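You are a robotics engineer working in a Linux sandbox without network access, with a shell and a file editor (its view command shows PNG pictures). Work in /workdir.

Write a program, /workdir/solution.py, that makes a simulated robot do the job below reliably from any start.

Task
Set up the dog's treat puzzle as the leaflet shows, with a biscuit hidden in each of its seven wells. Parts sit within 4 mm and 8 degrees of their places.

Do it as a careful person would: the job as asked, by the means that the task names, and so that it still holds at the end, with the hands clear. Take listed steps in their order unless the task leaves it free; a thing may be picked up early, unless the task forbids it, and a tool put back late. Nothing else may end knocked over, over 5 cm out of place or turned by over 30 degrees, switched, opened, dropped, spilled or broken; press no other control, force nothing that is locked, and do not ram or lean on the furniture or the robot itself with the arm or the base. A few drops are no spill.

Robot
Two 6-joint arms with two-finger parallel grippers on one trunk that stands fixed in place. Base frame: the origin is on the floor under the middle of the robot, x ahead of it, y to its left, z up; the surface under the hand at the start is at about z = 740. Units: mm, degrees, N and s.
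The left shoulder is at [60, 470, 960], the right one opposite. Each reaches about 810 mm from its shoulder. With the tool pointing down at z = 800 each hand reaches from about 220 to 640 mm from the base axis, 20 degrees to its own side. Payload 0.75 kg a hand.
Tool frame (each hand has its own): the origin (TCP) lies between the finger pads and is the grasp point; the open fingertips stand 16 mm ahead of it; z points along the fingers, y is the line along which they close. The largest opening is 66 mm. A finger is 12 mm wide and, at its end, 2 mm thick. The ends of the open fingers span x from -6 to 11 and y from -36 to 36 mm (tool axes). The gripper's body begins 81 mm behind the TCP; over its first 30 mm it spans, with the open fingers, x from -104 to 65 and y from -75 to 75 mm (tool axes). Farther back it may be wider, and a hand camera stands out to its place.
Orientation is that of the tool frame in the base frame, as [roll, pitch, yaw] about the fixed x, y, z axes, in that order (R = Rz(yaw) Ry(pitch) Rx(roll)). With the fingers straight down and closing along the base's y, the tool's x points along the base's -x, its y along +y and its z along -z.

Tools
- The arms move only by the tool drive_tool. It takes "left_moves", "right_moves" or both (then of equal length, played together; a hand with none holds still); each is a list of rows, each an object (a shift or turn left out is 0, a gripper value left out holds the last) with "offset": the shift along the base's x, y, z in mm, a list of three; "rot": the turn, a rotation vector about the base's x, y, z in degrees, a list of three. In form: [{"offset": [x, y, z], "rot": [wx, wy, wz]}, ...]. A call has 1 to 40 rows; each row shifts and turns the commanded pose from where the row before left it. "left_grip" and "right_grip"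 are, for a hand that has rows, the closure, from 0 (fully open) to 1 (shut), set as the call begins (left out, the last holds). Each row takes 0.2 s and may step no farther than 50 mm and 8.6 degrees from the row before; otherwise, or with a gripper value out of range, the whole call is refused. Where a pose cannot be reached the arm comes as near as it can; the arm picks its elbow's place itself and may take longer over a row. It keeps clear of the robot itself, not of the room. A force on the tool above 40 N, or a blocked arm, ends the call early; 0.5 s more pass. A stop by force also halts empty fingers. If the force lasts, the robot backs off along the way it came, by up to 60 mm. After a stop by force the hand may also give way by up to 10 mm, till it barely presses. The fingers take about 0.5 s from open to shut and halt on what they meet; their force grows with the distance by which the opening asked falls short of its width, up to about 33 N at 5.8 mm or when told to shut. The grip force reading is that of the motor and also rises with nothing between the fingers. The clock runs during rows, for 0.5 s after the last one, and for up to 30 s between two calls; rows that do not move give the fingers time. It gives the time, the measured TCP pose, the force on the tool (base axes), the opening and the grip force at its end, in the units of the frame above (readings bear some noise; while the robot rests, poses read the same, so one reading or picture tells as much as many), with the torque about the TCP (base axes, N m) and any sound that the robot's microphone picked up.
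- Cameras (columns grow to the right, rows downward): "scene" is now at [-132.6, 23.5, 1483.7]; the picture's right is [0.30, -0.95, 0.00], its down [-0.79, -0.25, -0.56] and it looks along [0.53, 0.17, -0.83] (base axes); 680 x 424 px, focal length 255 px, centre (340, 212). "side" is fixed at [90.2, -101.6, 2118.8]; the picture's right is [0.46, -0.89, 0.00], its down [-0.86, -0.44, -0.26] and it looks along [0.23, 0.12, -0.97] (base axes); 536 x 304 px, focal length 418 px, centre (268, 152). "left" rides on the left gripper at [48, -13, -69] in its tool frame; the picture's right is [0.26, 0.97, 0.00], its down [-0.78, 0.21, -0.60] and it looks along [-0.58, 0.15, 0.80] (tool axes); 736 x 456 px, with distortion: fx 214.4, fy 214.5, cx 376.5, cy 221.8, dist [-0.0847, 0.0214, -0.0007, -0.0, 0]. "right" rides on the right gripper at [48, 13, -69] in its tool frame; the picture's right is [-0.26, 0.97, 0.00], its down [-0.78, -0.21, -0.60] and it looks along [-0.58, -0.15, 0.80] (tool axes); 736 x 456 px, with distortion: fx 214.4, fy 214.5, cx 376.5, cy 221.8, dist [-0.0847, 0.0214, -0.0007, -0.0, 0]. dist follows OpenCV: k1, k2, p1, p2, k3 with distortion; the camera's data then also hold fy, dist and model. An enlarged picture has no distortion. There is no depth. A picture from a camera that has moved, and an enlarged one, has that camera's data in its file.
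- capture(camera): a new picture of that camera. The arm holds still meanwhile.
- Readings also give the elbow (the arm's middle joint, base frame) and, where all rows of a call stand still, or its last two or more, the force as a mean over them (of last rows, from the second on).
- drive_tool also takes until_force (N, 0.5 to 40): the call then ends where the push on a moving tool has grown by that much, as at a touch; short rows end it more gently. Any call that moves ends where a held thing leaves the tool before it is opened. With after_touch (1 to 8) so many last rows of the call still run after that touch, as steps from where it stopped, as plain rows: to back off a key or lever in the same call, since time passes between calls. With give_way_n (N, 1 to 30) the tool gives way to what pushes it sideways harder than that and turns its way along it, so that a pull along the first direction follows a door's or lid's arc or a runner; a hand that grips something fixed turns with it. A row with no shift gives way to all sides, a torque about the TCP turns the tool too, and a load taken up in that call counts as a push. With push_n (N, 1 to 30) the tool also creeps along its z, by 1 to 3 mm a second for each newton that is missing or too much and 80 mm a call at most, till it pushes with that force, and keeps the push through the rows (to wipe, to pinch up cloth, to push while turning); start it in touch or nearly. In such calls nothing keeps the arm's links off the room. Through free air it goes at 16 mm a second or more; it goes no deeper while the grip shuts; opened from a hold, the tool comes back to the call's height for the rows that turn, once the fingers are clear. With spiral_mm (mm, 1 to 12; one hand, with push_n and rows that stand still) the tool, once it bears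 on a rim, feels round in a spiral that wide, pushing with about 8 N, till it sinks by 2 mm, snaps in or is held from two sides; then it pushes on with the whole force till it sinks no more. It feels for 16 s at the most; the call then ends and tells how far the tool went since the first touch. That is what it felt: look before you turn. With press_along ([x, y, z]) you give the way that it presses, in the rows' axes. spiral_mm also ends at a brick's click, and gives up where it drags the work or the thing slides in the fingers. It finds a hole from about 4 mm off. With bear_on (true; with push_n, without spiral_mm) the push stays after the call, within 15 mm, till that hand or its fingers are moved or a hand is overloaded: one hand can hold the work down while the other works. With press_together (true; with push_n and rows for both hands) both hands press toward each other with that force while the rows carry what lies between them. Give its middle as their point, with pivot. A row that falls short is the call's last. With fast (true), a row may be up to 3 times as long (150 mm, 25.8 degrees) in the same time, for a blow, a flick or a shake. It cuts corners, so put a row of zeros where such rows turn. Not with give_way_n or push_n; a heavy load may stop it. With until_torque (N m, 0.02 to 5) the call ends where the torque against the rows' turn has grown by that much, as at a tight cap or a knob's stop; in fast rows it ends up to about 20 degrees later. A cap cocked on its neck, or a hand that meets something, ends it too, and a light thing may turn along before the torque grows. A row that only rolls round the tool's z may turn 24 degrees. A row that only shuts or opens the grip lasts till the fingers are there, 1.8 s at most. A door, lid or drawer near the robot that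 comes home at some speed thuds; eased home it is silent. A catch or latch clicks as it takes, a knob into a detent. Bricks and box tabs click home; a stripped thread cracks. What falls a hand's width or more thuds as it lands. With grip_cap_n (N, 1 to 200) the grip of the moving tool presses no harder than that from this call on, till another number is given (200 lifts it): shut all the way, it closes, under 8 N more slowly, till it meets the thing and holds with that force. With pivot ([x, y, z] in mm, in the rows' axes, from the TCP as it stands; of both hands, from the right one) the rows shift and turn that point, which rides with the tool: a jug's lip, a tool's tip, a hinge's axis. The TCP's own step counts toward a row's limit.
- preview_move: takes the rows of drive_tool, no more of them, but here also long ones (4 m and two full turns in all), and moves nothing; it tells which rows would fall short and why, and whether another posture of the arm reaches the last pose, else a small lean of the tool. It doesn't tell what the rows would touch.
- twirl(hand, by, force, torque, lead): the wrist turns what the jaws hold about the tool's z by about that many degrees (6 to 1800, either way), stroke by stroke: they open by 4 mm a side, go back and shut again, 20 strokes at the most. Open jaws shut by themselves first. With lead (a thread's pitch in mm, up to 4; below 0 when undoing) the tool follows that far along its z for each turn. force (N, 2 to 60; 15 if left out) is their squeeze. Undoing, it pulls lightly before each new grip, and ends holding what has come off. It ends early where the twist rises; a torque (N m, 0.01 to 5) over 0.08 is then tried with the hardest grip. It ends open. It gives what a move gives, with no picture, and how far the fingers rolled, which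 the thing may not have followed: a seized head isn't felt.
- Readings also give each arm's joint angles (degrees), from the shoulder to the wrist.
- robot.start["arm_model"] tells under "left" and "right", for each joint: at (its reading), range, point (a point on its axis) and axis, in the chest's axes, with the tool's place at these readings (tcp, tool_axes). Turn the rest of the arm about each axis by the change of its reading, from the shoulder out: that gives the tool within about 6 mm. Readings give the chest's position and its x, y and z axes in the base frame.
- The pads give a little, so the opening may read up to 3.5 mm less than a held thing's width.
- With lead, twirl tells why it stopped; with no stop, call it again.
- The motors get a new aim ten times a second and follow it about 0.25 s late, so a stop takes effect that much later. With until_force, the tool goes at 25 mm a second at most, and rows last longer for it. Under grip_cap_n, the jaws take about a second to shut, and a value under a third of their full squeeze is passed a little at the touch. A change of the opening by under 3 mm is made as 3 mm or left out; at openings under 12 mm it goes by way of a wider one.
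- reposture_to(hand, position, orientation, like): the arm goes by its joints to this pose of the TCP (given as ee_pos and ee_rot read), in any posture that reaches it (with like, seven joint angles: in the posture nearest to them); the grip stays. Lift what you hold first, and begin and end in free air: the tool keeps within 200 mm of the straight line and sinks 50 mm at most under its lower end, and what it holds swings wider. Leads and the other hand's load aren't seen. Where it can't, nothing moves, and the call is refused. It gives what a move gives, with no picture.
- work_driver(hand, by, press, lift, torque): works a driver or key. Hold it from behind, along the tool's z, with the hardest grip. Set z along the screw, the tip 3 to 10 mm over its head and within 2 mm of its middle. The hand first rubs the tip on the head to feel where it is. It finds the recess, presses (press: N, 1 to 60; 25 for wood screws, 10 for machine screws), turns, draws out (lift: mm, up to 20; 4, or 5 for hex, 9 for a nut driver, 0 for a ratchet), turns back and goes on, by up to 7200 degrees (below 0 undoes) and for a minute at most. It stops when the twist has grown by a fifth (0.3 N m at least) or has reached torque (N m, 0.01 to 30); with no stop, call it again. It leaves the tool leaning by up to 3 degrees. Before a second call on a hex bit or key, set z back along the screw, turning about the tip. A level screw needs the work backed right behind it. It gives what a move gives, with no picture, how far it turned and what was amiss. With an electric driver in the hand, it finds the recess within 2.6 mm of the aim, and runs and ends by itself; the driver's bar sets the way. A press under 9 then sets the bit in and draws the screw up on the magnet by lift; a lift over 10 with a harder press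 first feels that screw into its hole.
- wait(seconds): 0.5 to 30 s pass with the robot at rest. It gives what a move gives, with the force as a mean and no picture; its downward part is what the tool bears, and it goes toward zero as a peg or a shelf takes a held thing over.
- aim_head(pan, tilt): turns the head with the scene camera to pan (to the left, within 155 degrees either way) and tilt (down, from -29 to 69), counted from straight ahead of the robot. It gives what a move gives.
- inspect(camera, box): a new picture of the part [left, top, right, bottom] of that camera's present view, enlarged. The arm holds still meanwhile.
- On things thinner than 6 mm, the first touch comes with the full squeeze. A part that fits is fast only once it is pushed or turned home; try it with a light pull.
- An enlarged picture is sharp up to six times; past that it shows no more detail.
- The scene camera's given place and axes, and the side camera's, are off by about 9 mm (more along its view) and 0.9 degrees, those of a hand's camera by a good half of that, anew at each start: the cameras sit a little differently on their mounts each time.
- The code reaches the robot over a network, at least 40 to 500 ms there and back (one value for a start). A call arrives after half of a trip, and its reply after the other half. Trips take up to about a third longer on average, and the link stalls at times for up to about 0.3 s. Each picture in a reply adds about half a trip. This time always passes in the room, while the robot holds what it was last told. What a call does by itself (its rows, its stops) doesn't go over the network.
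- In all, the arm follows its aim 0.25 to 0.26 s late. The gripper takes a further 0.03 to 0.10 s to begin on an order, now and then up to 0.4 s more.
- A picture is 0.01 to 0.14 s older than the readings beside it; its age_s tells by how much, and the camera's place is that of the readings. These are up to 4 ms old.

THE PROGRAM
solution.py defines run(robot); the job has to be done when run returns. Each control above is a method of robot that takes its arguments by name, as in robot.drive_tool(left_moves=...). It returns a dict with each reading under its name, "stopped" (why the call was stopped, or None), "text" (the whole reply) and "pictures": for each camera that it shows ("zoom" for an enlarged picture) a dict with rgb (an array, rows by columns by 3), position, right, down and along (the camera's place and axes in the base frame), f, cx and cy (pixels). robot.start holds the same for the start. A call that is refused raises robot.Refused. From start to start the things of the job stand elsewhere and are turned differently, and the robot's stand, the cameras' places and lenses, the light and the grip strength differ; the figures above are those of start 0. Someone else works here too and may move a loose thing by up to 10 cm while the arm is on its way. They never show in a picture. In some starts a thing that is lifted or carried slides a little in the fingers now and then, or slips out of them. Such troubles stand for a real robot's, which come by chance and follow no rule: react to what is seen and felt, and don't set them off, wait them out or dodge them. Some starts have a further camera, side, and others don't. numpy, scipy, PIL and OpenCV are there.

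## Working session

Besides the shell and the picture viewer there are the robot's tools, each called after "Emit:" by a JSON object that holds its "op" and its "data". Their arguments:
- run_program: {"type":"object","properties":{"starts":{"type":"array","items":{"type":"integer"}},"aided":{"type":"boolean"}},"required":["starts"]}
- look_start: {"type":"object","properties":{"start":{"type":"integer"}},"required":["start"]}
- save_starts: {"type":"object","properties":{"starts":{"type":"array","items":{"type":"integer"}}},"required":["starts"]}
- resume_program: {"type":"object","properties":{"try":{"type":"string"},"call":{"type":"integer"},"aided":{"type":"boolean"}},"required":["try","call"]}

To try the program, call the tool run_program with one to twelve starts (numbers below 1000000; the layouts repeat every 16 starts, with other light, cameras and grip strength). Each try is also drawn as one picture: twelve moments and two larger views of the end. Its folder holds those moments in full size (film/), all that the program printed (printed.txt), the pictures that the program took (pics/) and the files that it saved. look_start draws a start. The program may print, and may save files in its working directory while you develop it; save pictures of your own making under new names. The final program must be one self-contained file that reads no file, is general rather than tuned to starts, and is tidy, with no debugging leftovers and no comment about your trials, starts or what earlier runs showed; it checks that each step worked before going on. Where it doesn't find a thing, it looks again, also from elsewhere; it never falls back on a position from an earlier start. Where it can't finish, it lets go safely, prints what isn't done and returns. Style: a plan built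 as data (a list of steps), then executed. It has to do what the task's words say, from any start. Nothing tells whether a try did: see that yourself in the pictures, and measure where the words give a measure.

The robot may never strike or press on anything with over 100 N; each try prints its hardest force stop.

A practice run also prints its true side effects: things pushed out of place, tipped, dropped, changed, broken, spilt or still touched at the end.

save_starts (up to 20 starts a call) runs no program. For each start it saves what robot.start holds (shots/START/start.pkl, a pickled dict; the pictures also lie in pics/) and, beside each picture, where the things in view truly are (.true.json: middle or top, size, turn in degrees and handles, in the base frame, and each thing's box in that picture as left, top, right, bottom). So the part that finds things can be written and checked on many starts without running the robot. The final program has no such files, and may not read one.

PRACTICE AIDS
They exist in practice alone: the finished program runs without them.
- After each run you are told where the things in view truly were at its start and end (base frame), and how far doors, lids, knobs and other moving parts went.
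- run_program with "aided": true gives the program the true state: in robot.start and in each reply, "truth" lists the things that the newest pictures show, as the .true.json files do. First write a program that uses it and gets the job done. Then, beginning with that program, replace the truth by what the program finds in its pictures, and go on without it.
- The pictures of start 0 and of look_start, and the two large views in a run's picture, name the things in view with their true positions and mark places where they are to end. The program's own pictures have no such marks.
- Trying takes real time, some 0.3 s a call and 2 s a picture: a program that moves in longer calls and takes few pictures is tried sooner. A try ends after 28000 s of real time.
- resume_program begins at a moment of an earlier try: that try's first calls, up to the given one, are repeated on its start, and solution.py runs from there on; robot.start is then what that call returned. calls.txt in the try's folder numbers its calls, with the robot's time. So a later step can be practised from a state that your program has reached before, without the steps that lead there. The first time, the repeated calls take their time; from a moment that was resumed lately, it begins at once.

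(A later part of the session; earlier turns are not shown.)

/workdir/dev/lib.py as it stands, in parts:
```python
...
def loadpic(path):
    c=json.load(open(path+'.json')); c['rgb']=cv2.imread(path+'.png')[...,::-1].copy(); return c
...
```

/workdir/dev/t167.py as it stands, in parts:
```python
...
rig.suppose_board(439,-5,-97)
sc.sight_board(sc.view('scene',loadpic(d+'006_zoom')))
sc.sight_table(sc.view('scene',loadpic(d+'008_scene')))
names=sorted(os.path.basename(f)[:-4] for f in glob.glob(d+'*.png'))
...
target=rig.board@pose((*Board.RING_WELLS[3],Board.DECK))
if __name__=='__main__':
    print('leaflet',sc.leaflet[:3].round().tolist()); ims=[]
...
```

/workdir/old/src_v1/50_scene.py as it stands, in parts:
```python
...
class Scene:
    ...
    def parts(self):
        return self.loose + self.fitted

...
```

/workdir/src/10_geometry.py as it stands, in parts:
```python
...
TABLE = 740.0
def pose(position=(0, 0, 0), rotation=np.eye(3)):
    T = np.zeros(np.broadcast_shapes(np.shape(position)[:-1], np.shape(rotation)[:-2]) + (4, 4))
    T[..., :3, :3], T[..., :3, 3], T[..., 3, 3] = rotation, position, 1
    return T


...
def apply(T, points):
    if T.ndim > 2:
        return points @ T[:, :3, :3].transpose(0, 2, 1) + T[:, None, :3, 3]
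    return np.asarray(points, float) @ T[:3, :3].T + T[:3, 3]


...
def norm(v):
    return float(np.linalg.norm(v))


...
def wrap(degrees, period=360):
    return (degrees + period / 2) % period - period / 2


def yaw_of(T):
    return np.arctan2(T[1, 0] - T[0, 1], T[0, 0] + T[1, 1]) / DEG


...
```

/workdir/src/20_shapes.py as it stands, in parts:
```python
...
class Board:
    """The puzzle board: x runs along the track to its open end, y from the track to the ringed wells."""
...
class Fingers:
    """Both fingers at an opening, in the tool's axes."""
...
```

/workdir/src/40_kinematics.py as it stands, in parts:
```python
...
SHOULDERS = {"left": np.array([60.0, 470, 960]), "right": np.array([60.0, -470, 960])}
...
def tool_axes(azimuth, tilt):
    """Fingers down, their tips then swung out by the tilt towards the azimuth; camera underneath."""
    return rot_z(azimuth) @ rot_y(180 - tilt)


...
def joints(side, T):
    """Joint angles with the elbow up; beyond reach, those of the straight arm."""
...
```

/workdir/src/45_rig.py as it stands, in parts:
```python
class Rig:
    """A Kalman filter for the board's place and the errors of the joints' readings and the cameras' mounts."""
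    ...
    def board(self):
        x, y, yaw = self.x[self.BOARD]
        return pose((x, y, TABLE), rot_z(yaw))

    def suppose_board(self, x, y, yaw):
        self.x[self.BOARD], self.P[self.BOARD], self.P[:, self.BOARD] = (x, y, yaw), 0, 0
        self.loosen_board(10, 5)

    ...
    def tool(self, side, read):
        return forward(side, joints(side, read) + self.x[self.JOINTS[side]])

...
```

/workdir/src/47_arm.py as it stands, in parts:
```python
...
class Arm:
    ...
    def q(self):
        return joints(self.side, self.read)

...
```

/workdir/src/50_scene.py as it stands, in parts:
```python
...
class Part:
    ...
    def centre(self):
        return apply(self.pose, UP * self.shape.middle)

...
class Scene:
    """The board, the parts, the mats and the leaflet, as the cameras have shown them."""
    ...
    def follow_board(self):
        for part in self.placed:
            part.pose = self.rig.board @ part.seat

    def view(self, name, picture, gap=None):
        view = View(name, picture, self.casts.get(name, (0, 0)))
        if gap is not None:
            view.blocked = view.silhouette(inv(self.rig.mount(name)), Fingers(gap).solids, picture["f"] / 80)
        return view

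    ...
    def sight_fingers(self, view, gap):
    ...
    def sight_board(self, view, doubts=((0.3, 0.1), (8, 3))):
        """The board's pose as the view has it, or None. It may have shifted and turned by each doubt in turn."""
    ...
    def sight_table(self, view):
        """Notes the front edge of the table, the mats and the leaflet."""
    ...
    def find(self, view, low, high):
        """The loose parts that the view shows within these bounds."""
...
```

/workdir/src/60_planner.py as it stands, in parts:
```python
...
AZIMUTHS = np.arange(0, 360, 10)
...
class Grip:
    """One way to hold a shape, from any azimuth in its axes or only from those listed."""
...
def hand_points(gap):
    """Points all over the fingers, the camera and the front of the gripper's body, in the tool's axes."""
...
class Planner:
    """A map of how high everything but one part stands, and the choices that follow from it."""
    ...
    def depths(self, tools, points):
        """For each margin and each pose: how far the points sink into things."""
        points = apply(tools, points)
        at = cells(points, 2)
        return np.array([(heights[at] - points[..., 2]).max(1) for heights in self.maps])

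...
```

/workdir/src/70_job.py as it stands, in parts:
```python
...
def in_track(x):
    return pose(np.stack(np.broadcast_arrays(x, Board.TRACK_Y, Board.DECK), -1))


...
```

View /workdir/pics/m1.png

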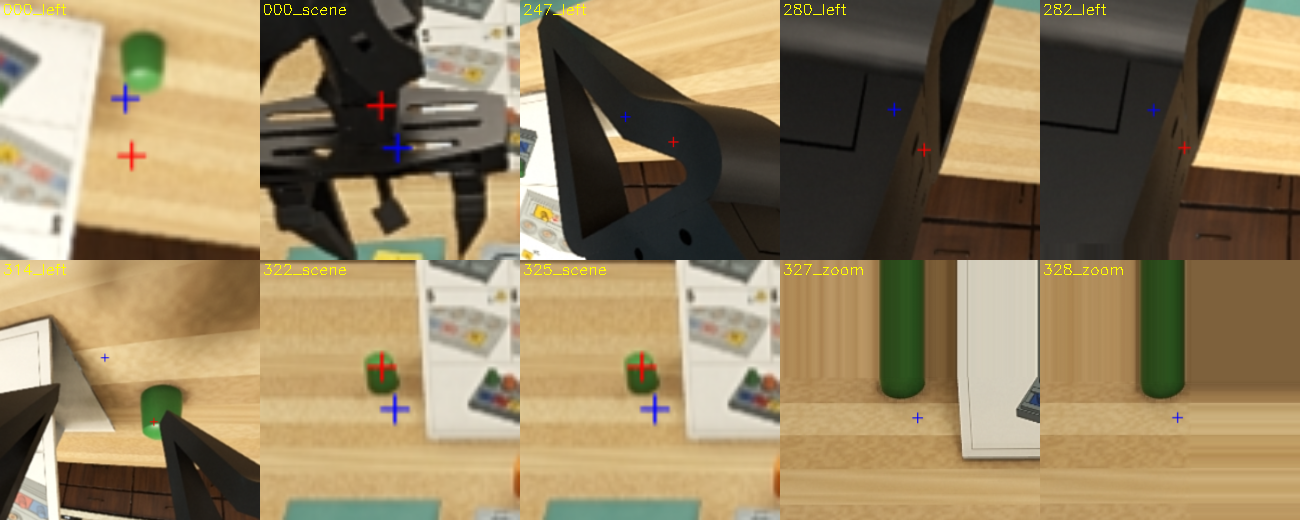

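```bash
cd /workdir; cat src/40_kinematics.py; cat > dev/reach2.py <<'E'
from lib import *
print('max radial distance of finger ends; (q2,q3,q5)')
for h in (7.5,13,29,33,37,40):
    row=[]
    for tilt in (45,50,55,58,61,64):
        r=np.arange(700,790,.5); T=pose(np.c_[60+r,470+0*r,TABLE+h+0*r],tool_axes(0,tilt))@pose(-Fingers.END); q=joints('left',T)
        ok=(q[:,1]<70)&(q[:,2]>32); k=np.flatnonzero(ok)[-1]; low=apply(T[k],hand_points(57))[:,2].min()-TABLE
        row.append(f't{tilt}:{r[k]:.0f} q5={q[k,4]:.0f} low{low:.0f}')
    print(h,' | '.join(row))
E
python3 dev/reach2.py; python3 - <<'E'
import pickle
st=pickle.load(open('/workdir/shots/167/start.pkl','rb'))
m=st['arm_model']['left']
print([(j.get('range')) for j in (m['joints'] if 'joints' in m else m)] )
E
```

```text
# ---------------------------------------------------------------- the arms

SHOULDERS = {"left": np.array([60.0, 470, 960]), "right": np.array([60.0, -470, 960])}
UPPER_ARM, UPPER_ARM_BEND, FOREARM, HAND_LENGTH = 305.9, 11.31, 300.0, 199.8
FULL_GAP = 66.0
PLATFORM_FRONT, PLATFORM_TOP = 172.0, 830.0     # of the plate that bears the arms


def tool_axes(azimuth, tilt):
    """Fingers down, their tips then swung out by the tilt towards the azimuth; camera underneath."""
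    return rot_z(azimuth) @ rot_y(180 - tilt)


def inward(point):
    """The level direction from the point to the nearer shoulder."""
    return unit(min(((shoulder - point) * (1, 1, 0) for shoulder in SHOULDERS.values()), key=norm))


def forward(side, q):
    q = np.transpose(q)
    R = rot_z(q[0])
    p = SHOULDERS[side] + (R @ rot_y(q[1] + UPPER_ARM_BEND))[..., 2] * UPPER_ARM
    R = R @ rot_y(q[1] + q[2])
    p = p + R[..., 2] * FOREARM
    R = R @ rot_z(q[3]) @ rot_y(q[4]) @ rot_z(q[5])
    return pose(p + R[..., 2] * HAND_LENGTH, R)


def wrist_of(T):
    return T[..., :3, 3] - T[..., :3, 2] * HAND_LENGTH


def joints(side, T):
    """Joint angles with the elbow up; beyond reach, those of the straight arm."""
    x, y, z = (wrist_of(T) - SHOULDERS[side]).T
    waist = np.arctan2(y, x) / DEG
    elbow = np.arccos(np.clip((x * x + y * y + z * z - UPPER_ARM ** 2 - FOREARM ** 2) / (2 * UPPER_ARM * FOREARM), -1, 1))
    shoulder = np.arctan2(np.hypot(x, y), z) - np.arctan2(FOREARM * np.sin(elbow), UPPER_ARM + FOREARM * np.cos(elbow))
    M = rot_y(-(shoulder + elbow) / DEG) @ rot_z(-waist) @ T[..., :3, :3]
    return np.stack([waist, shoulder / DEG - UPPER_ARM_BEND, elbow / DEG + UPPER_ARM_BEND,
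                     np.arctan2(M[..., 1, 2], M[..., 0, 2]) / DEG, np.arccos(np.clip(M[..., 2, 2], -1, 1)) / DEG,
                     np.arctan2(M[..., 2, 1], -M[..., 2, 0]) / DEG], -1)


def difference(goal, now):
    """Shift (mm) and turn (degrees) from one pose to another, in base axes."""
    turn = Rotation.from_matrix(goal[..., :3, :3] @ np.swapaxes(now[..., :3, :3], -1, -2))
    return np.concatenate([goal[..., :3, 3] - now[..., :3, 3], turn.as_rotvec(degrees=True)], -1)


def line(A, B):
    """Poses on the straight way from A to B."""
    d = np.linspace(0, 1, 12)[:, None] * difference(B, A)
    return pose(A[:3, 3] + d[:, :3], Rotation.from_rotvec(d[:, 3:], degrees=True).as_matrix() @ A[:3, :3])


def read_pose(reply, side):
    return pose(reply[side + "_ee_pos"], Rotation.from_euler("xyz", reply[side + "_ee_rot"], degrees=True).as_matrix())


max radial distance of finger ends; (q2,q3,q5)
7.5 t45:733 q5=25 low5 | t50:740 q5=17 low5 | t55:745 q5=9 low-1 | t58:746 q5=4 low-6 | t61:747 q5=1 low-11 | t64:746 q5=7 low-16
13 t45:734 q5=26 low10 | t50:742 q5=18 low10 | t55:748 q5=10 low5 | t58:750 q5=5 low-0 | t61:750 q5=0 low-5 | t64:750 q5=5 low-10
29 t45:740 q5=29 low26 | t50:748 q5=21 low26 | t55:754 q5=13 low21 | t58:757 q5=8 low16 | t61:758 q5=3 low11 | t64:759 q5=2 low6
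33 t45:741 q5=30 low30 | t50:750 q5=22 low30 | t55:756 q5=14 low25 | t58:759 q5=9 low20 | t61:760 q5=4 low15 | t64:761 q5=1 low10
37 t45:742 q5=30 low34 | t50:751 q5=23 low34 | t55:758 q5=15 low29 | t58:760 q5=10 low24 | t61:762 q5=5 low19 | t64:763 q5=0 low14
40 t45:743 q5=31 low37 | t50:752 q5=23 low37 | t55:759 q5=15 low32 | t58:762 q5=11 low27 | t61:764 q5=5 low22 | t64:764 q5=0 low17Traceback (most recent call last):
  File "<stdin>", line 4, in <module>
AttributeError: 'str' object has no attribute 'get'
```

```bash
cd /workdir && ls src; cat src/5*_arm.py 2>/dev/null || grep -ln "class Arm" src/*; cat dev/far.py
```

```text
10_geometry.py
20_shapes.py
30_vision.py
40_kinematics.py
45_rig.py
47_arm.py
50_scene.py
60_planner.py
70_job.py
src/47_arm.py

# ================================================================ DEV: first set parts down at the end of the reach
FAR = [("bone", 715)]
def _far(job, kind, radius):
    best = []
    for part in [p for p in job.scene.loose if p.kind == kind]:
        pl = Planner(job.scene, part); room = 2 * cv2.distanceTransform(np.uint8(pl.bare & ~job.scene.mats), cv2.DIST_L2, 5)
        for side, shoulder in SHOULDERS.items():
            for grip in [g for g in GRIPS[part.shape] if g.beyond < -3 and g.width > 50]:
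                take = grip.costs + pl.costs(side, part.pose @ grip.tool(AZIMUTHS), grip.wide); az = AZIMUTHS[take.argmin()]
                for a in range(-30, 6, 5):
                    a *= np.sign(shoulder[1]); place = shoulder * (1, 1, 0) + rot_z(a) @ (radius, 0, TABLE)
                    if room[cells(place, 2)] < 60: continue
                    T = pose(place, rot_z(a - az))
                    best.append((Leg(take.min() + pl.costs(side, (T @ grip.tool(az))[None], grip.loose)[0], side, grip, az, T, False), part))
    if not best: return _log('FAR none', kind)
    leg, part = min(best, key=lambda x: x[0].cost)
    _log('FAR', kind, leg.cost, leg.side, leg.grip.tilt, leg.target[:3, 3])
    if leg.cost > 45: return
    route = Planner.route; Planner.route = lambda *a: leg
    try:
        for _ in range(2):
            if job.take(part, leg, None): break
        else: return
    finally: Planner.route = route
    job.set_down(leg.target @ inv(job.load.held), TABLE)
_stock = Job.take_stock
def _first_stock(self):
    Job.take_stock = _stock; _stock(self); self.survey()
    for todo in FAR:
        try: _far(self, *todo)
        except Setback: self.clear_hands()
    self.scene.failures.clear(); _stock(self)
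Job.take_stock = _first_stock
```

Emit:
{"op": "save_starts", "data": {"starts": [183]}}

```text
shots/183: start.pkl, pics/000_scene.true.json, pics/000_right.true.json, pics/000_left.true.json, pics/000_side.true.json
```

```bash
cd /workdir && cat src/47_arm.py | sed -n 1,140p
```

```text
class Setback(Exception):
    """Things are not as expected, so they have to be looked at anew."""


class GivingUp(Exception):
    """The job cannot be finished."""


class Arm:
    """One arm. Its joints stay behind their aim by their sag and their friction, so the aim leads by as much."""

    SCATTER = np.array([0.04, 0.15, 0.25, 0.2, 0.25, 0.15])     # degrees by which a joint misses a short move
    CARE = np.diag([1, 1, 0.6, 0.3, 0.3, 0.2])                  # how much a mm or a degree of a miss counts
    ENDS = pose(Fingers.END)

    def __init__(self, robot, rig, side):
        self.robot, self.rig, self.side = robot, rig, side
        self.note(robot.start)
        self.aim = self.q
        self.way = np.zeros(6)          # the way each joint last turned
        self.trim = np.zeros((2, 6))    # learnt extra lead, for either way

    def note(self, reply):
        self.read, self.gap = read_pose(reply, self.side), reply[self.side + "_finger_gap"]

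    @property
    def q(self):
        return joints(self.side, self.read)

    @property
    def tool(self):
        return self.rig.tool(self.side, self.read)

    def reading(self, T):
        """What the joints read when the tool truly is there."""
        return joints(self.side, T) - self.rig.x[Rig.JOINTS[self.side]]

    def swung(self, T, rise):
        """Where the shoulder alone takes the tool from T when it lifts it by so much."""
        lever = norm((T[:3, 3] - SHOULDERS[self.side])[:2])
        return forward(self.side, joints(self.side, T) - [0, rise / lever / DEG, 0, 0, 0, 0])

    def lead(self, q, way):
        lever = norm((wrist_of(forward(self.side, q)) - SHOULDERS[self.side])[:2])
        sag = np.array([0, -1.8 * lever / 550, -0.2, 0, 0, 0])
        friction = np.array([0.17, 0.22 + lever / 500, 0.36, 0.13, 0.22, 0.15])
        return sag + friction * way + np.where(way > 0, *self.trim)

    def reposture(self, T):
        """Goes to a pose in free air in such a way that the aim is known afterwards."""
        angles = Rotation.from_matrix(T[:3, :3]).as_euler("xyz", degrees=True)
        like = np.insert(joints(self.side, T), 2, 0)
        self.note(self.robot.reposture_to(hand=self.side, position=T[:3, 3].tolist(), orientation=angles.tolist(),
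                                          like=like.tolist()))
        self.aim, self.way, self.trim = joints(self.side, T), np.zeros(6), np.zeros((2, 6))

    def send(self, aims, gap=None, **options):
        """Takes the aim through these joint angles."""
        poses, rows = forward(self.side, np.array([self.aim, *aims])), []
        for d in difference(poses[1:], poses[:-1]):
            count = int(max(norm(d[:3]) / 45, norm(d[3:]) / 8)) + 1
            rows += count * [{"offset": (d[:3] / count).tolist(), "rot": (d[3:] / count).tolist()}]
        if gap is not None:
            options[self.side + "_grip"] = float(np.clip(1 - gap / FULL_GAP, 0, 1))
        for first in range(0, len(rows), 40):
            reply = self.robot.drive_tool(**{self.side + "_moves": rows[first:first + 40]}, **options)
            self.note(reply)
            if reply["stopped"] or "out of reach" in reply["text"]:
                self.aim = self.q + self.lead(self.q, self.way)
                raise Setback(reply["stopped"] or "the arm fell short")
        self.aim = aims[-1]

    def drive(self, stretches, step, free=True, **options):
        """Takes the joints' readings along each stretch in turn. A free arm learns from where it ends."""
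        at, aims, turned_at_all = self.q, [self.aim], np.zeros(6, bool)
        for stretch in stretches:
            poses = forward(self.side, stretch)
            d = difference(poses[1:], poses[:-1])
            shifts, turns = np.linalg.norm(d[:, :3], axis=1), np.linalg.norm(d[:, 3:], axis=1)
            effort = np.r_[0, np.cumsum(np.maximum(shifts / step, turns / 5))]
            eased = (1 - np.cos(np.linspace(0, np.pi, int(1.3 * effort[-1]) + 2)[1:])) / 2 * effort[-1]
            for k, q in enumerate(np.array([np.interp(eased, effort, angles) for angles in stretch.T]).T):
                turning = np.abs(q - at) > 0.02
                self.way = np.where(turning, np.sign(q - at), self.way)
                for goal in (at, q) if k == 0 else (q,):
                    aims.append(np.where(turning, goal + self.lead(goal, self.way), aims[-1]))
                at, turned_at_all = np.where(turning, q, at), turned_at_all | turning
        self.send(aims[1:] + 3 * aims[-1:], **options)
        if free:
            short = np.clip(at - self.q, -0.8, 0.8) * turned_at_all
            lesson = 0.6 * short - 0.3 * np.clip(short, -self.SCATTER, self.SCATTER)
            self.trim = np.clip(self.trim + lesson * np.where([self.way > 0, self.way < 0], 1, 0.5), -2.5, 2.5)

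    def follow(self, *stretches, step=30.0, **options):
        self.drive([self.reading(poses) for poses in stretches], step, **options)

    def lift(self, height):
        self.follow(line(self.tool, raised(self.tool, height)), step=12)

    def move(self, goal, at=ENDS, care=CARE, step=8.0, free=True):
        """A short straight move. Joints that would add more error at the given frame than they take away stay still."""
        path = self.reading(line(self.tool, goal))
        change = path[-1] - path[0]
        J = care @ difference(forward(self.side, path[-1] + 0.01 * np.eye(6)) @ at, forward(self.side, path[-1]) @ at).T / 0.01
        choices = []
        for used in np.array(list(itertools.product((0, 1), repeat=6)))[1:]:
            A = J * used
            x = np.linalg.solve(A.T @ A + 0.01 * np.eye(6), A.T @ J @ change + 0.01 * used * change)
            choices.append((norm(J @ (x - change)) ** 2 + norm(A * self.SCATTER) ** 2, x, used))
        _, x, used = min(choices, key=lambda choice: choice[0])
        self.drive([path[0] + used * (path - path[0] + np.linspace(0, x - change, len(path)))], step, free)

    def miss(self, goal, at=ENDS, care=CARE):
        return norm(care @ difference(goal @ at, self.tool @ at))

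    def settle(self, goal, within, at=ENDS, care=CARE, tries=4):
        """Moves, again if need be, till the given frame is within so many mm of where the goal has it."""
        for _ in range(tries):
            if self.miss(goal, at, care) < within:
                break
            self.move(goal, at, care)

    def set_gap(self, gap, **options):
        self.send([self.aim] * 3, gap, **options)
```

```bash
cd /workdir && cat > dev/t183.py <<'E'
from lib import *
st=pickle.load(open('shots/183/start.pkl','rb')); d='runs/042_start183/pics/'
rig=Rig(st); sc=Scene(rig)
for side in SHOULDERS: sc.sight_fingers(sc.view(side,st['pictures'][side]),66)
rig.suppose_board(439,-5,-97)
sc.sight_board(sc.view('scene',loadpic(d+'006_zoom')))
sc.sight_table(sc.view('scene',loadpic(d+'008_scene')))
names=sorted(os.path.basename(f)[:-4] for f in glob.glob(d+'*.png'))
for n in [n for n in names if n[4:] in SHOULDERS][2:10]:
    v=sc.view(n[4:],loadpic(d+n),66); sc.sight_fingers(v,66); sc.sight_board(v)
sc.sight_table(sc.view('scene',loadpic(d+'325_scene')))
for k,s in zip(('blue','red','yellow','bone'),(-82,-29,24,80)): sc.parts.append(Part(k,None,seat=in_track(s)))
for k,w in zip(('green','orange','orange'),Board.RING_WELLS): sc.parts.append(Part(k,None,seat=pose((*w,Board.DECK))))
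sc.follow_board()
target=rig.board@pose((*Board.RING_WELLS[3],Board.DECK))
if __name__=='__main__':
    print('leaflet',sc.leaflet[:3].round().tolist(),'joint offsets',rig.x[Rig.JOINTS['left']])
    v=sc.view('left',loadpic(d+'314_left'),57)
    for p in sc.find(v,np.array([650,200]),np.array([850,380])):
        print(p.kind,p.centre.round(),round(norm((p.centre-SHOULDERS['left'])[:2]))); pl=Planner(sc,p)
        for tilt,h,b in ((50,29,0),(55,36,0),(55,36,-3),(58,37,0),(58,37,-3),(61,38,0)):
            g=Grip(tilt,h,38,8,beyond=b); T=p.pose@g.tool(AZIMUTHS); q=joints('left',T); k=np.abs(q[:,3]+q[:,5]*0+1000*(np.abs(wrap(q[:,0]-yaw_of(p.pose)-AZIMUTHS))>10)).argmin()
            print(tilt,h,b,'q',q[k].round(1),'depths',pl.depths(T[k:k+1],hand_points(g.wide)).ravel().round())
E
python3 dev/t183.py
```

```text
leaflet [[688.0, 193.0, 740.0], [688.0, -257.0, 740.0], [818.0, 193.0, 1020.0]] joint offsets [-1.68  0.29  0.14  2.77 -2.34 -0.86]
green [797. 251. 758.] 769
50 29 0 q [-15.6  83.8  11.3  -5.8  35.    7.6] depths [14. 33. 49.]
55 36 0 q [-15.6  75.6  29.6 -10.6  20.1  12.5] depths [-23. -12.  17.]
55 36 -3 q [-15.5  74.   32.9 -11.6  18.5  13.6] depths [-23. -17.  12.]
58 37 0 q [-15.5  73.7  35.2 -16.3  13.7  18.2] depths [-19. -17.  -1.]
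58 37 -3 q [-15.5  72.5  37.8 -18.1  12.4  20.1] depths [-19. -17. -14.]
61 38 0 q [-15.5  72.7  39.2 -28.8   8.2  30.8] depths [-15. -13. -10.]
```

```bash
cd /workdir
cmp solution.py runs/042_start187/solution.py && cmp solution.py runs/040_start164/solution.py && echo "identical to the file tried"
grep -nE "^(import|from) " solution.py; echo "--- suspicious:"; grep -niE "open\(|pickle|truth|imread|imwrite|np\.(load|save)|sleep|debug|todo|trial|earlier run|start [0-9]" solution.py
echo "--- prints:"; grep -n "print(" solution.py; python3 -m pyflakes solution.py 2>&1 | head -3; sed -n 1,16p solution.py
echo "--- setbacks in the 24 tries:"; grep -H . runs/04[02]_start*/printed.txt | sed 's/runs\///; s/\/printed.txt//; s/in row [0-9]* //' | cut -c1-110 | uniq -c
python3 - <<'E'
import glob,json
for s in (0,6):
    print(s,{(t['name'],tuple(t['centre']),t['yaw']) for f in glob.glob(f'shots/{s}/pics/*.true.json') for t in json.load(open(f))['things'] if 'mat' in t['name']})
E
```

```text
identical to the file tried
8:import itertools
9:from collections import Counter
10:from contextlib import suppress
11:from dataclasses import dataclass
12:from functools import cached_property, lru_cache
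14:import cv2
15:import numpy as np
16:from scipy.spatial.transform import Rotation
--- suspicious:
--- prints:
790:def footprint(points, cell):
974:            self.mats |= footprint(cv2.boxPoints(cv2.minAreaRect(patch)), 2)
1236:                under = footprint(points, 2)
1239:            foot, slope, under = scene.leaflet[0], scene.leaflet[2] - scene.leaflet[0], footprint(scene.leaflet, 2)
1847:                print(f"Setback: {setback}")
1858:        print(f"Stopped: {trouble}. Not done:", "; ".join(map(str, job.undone)) or "the last check")
python3.13: No module named pyflakes
"""Sets up the dog's treat puzzle as its leaflet shows.

The plan is a list of steps (leaflet_plan), which a Job carries out. The head's camera finds the board and the parts,
and the hands' cameras guide each grip and each placing by fitting the things' shapes to their pictures. A step counts
as done only when a picture shows its part in place; after a setback everything is looked at anew.
"""

import itertools
from collections import Counter
from contextlib import suppress
from dataclasses import dataclass
from functools import cached_property, lru_cache

import cv2
import numpy as np
from scipy.spatial.transform import Rotation
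--- setbacks in the 24 tries:
      2 040_start167:Setback: stopped (left hand): the held thing left the tool; the commanded pose is now the measure
      5 040_start167:Setback: the green cup is out of reach
      1 040_start168:Setback: stopped (left hand): the held thing left the tool; the commanded pose is now the measure
      1 040_start168:Setback: stopped (right hand): the held thing left the tool; the commanded pose is now the measur
      1 040_start173:Setback: the bone block is not where it was
      1 042_start177:Setback: the board is not where it was
      1 042_start180:Setback: stopped (right hand): the held thing left the tool; the commanded pose is now the measur
      1 042_start183:Setback: the green cup is out of reach
      1 042_start183:Setback: stopped (left hand): the held thing left the tool; the commanded pose is now the measure
     14 042_start183:Setback: the green cup is out of reach
      1 042_start183:Stopped: no way was found to put the green cup to (96.0, 46.0) on the board. Not done: put the gr
0 set()
6 set()
```

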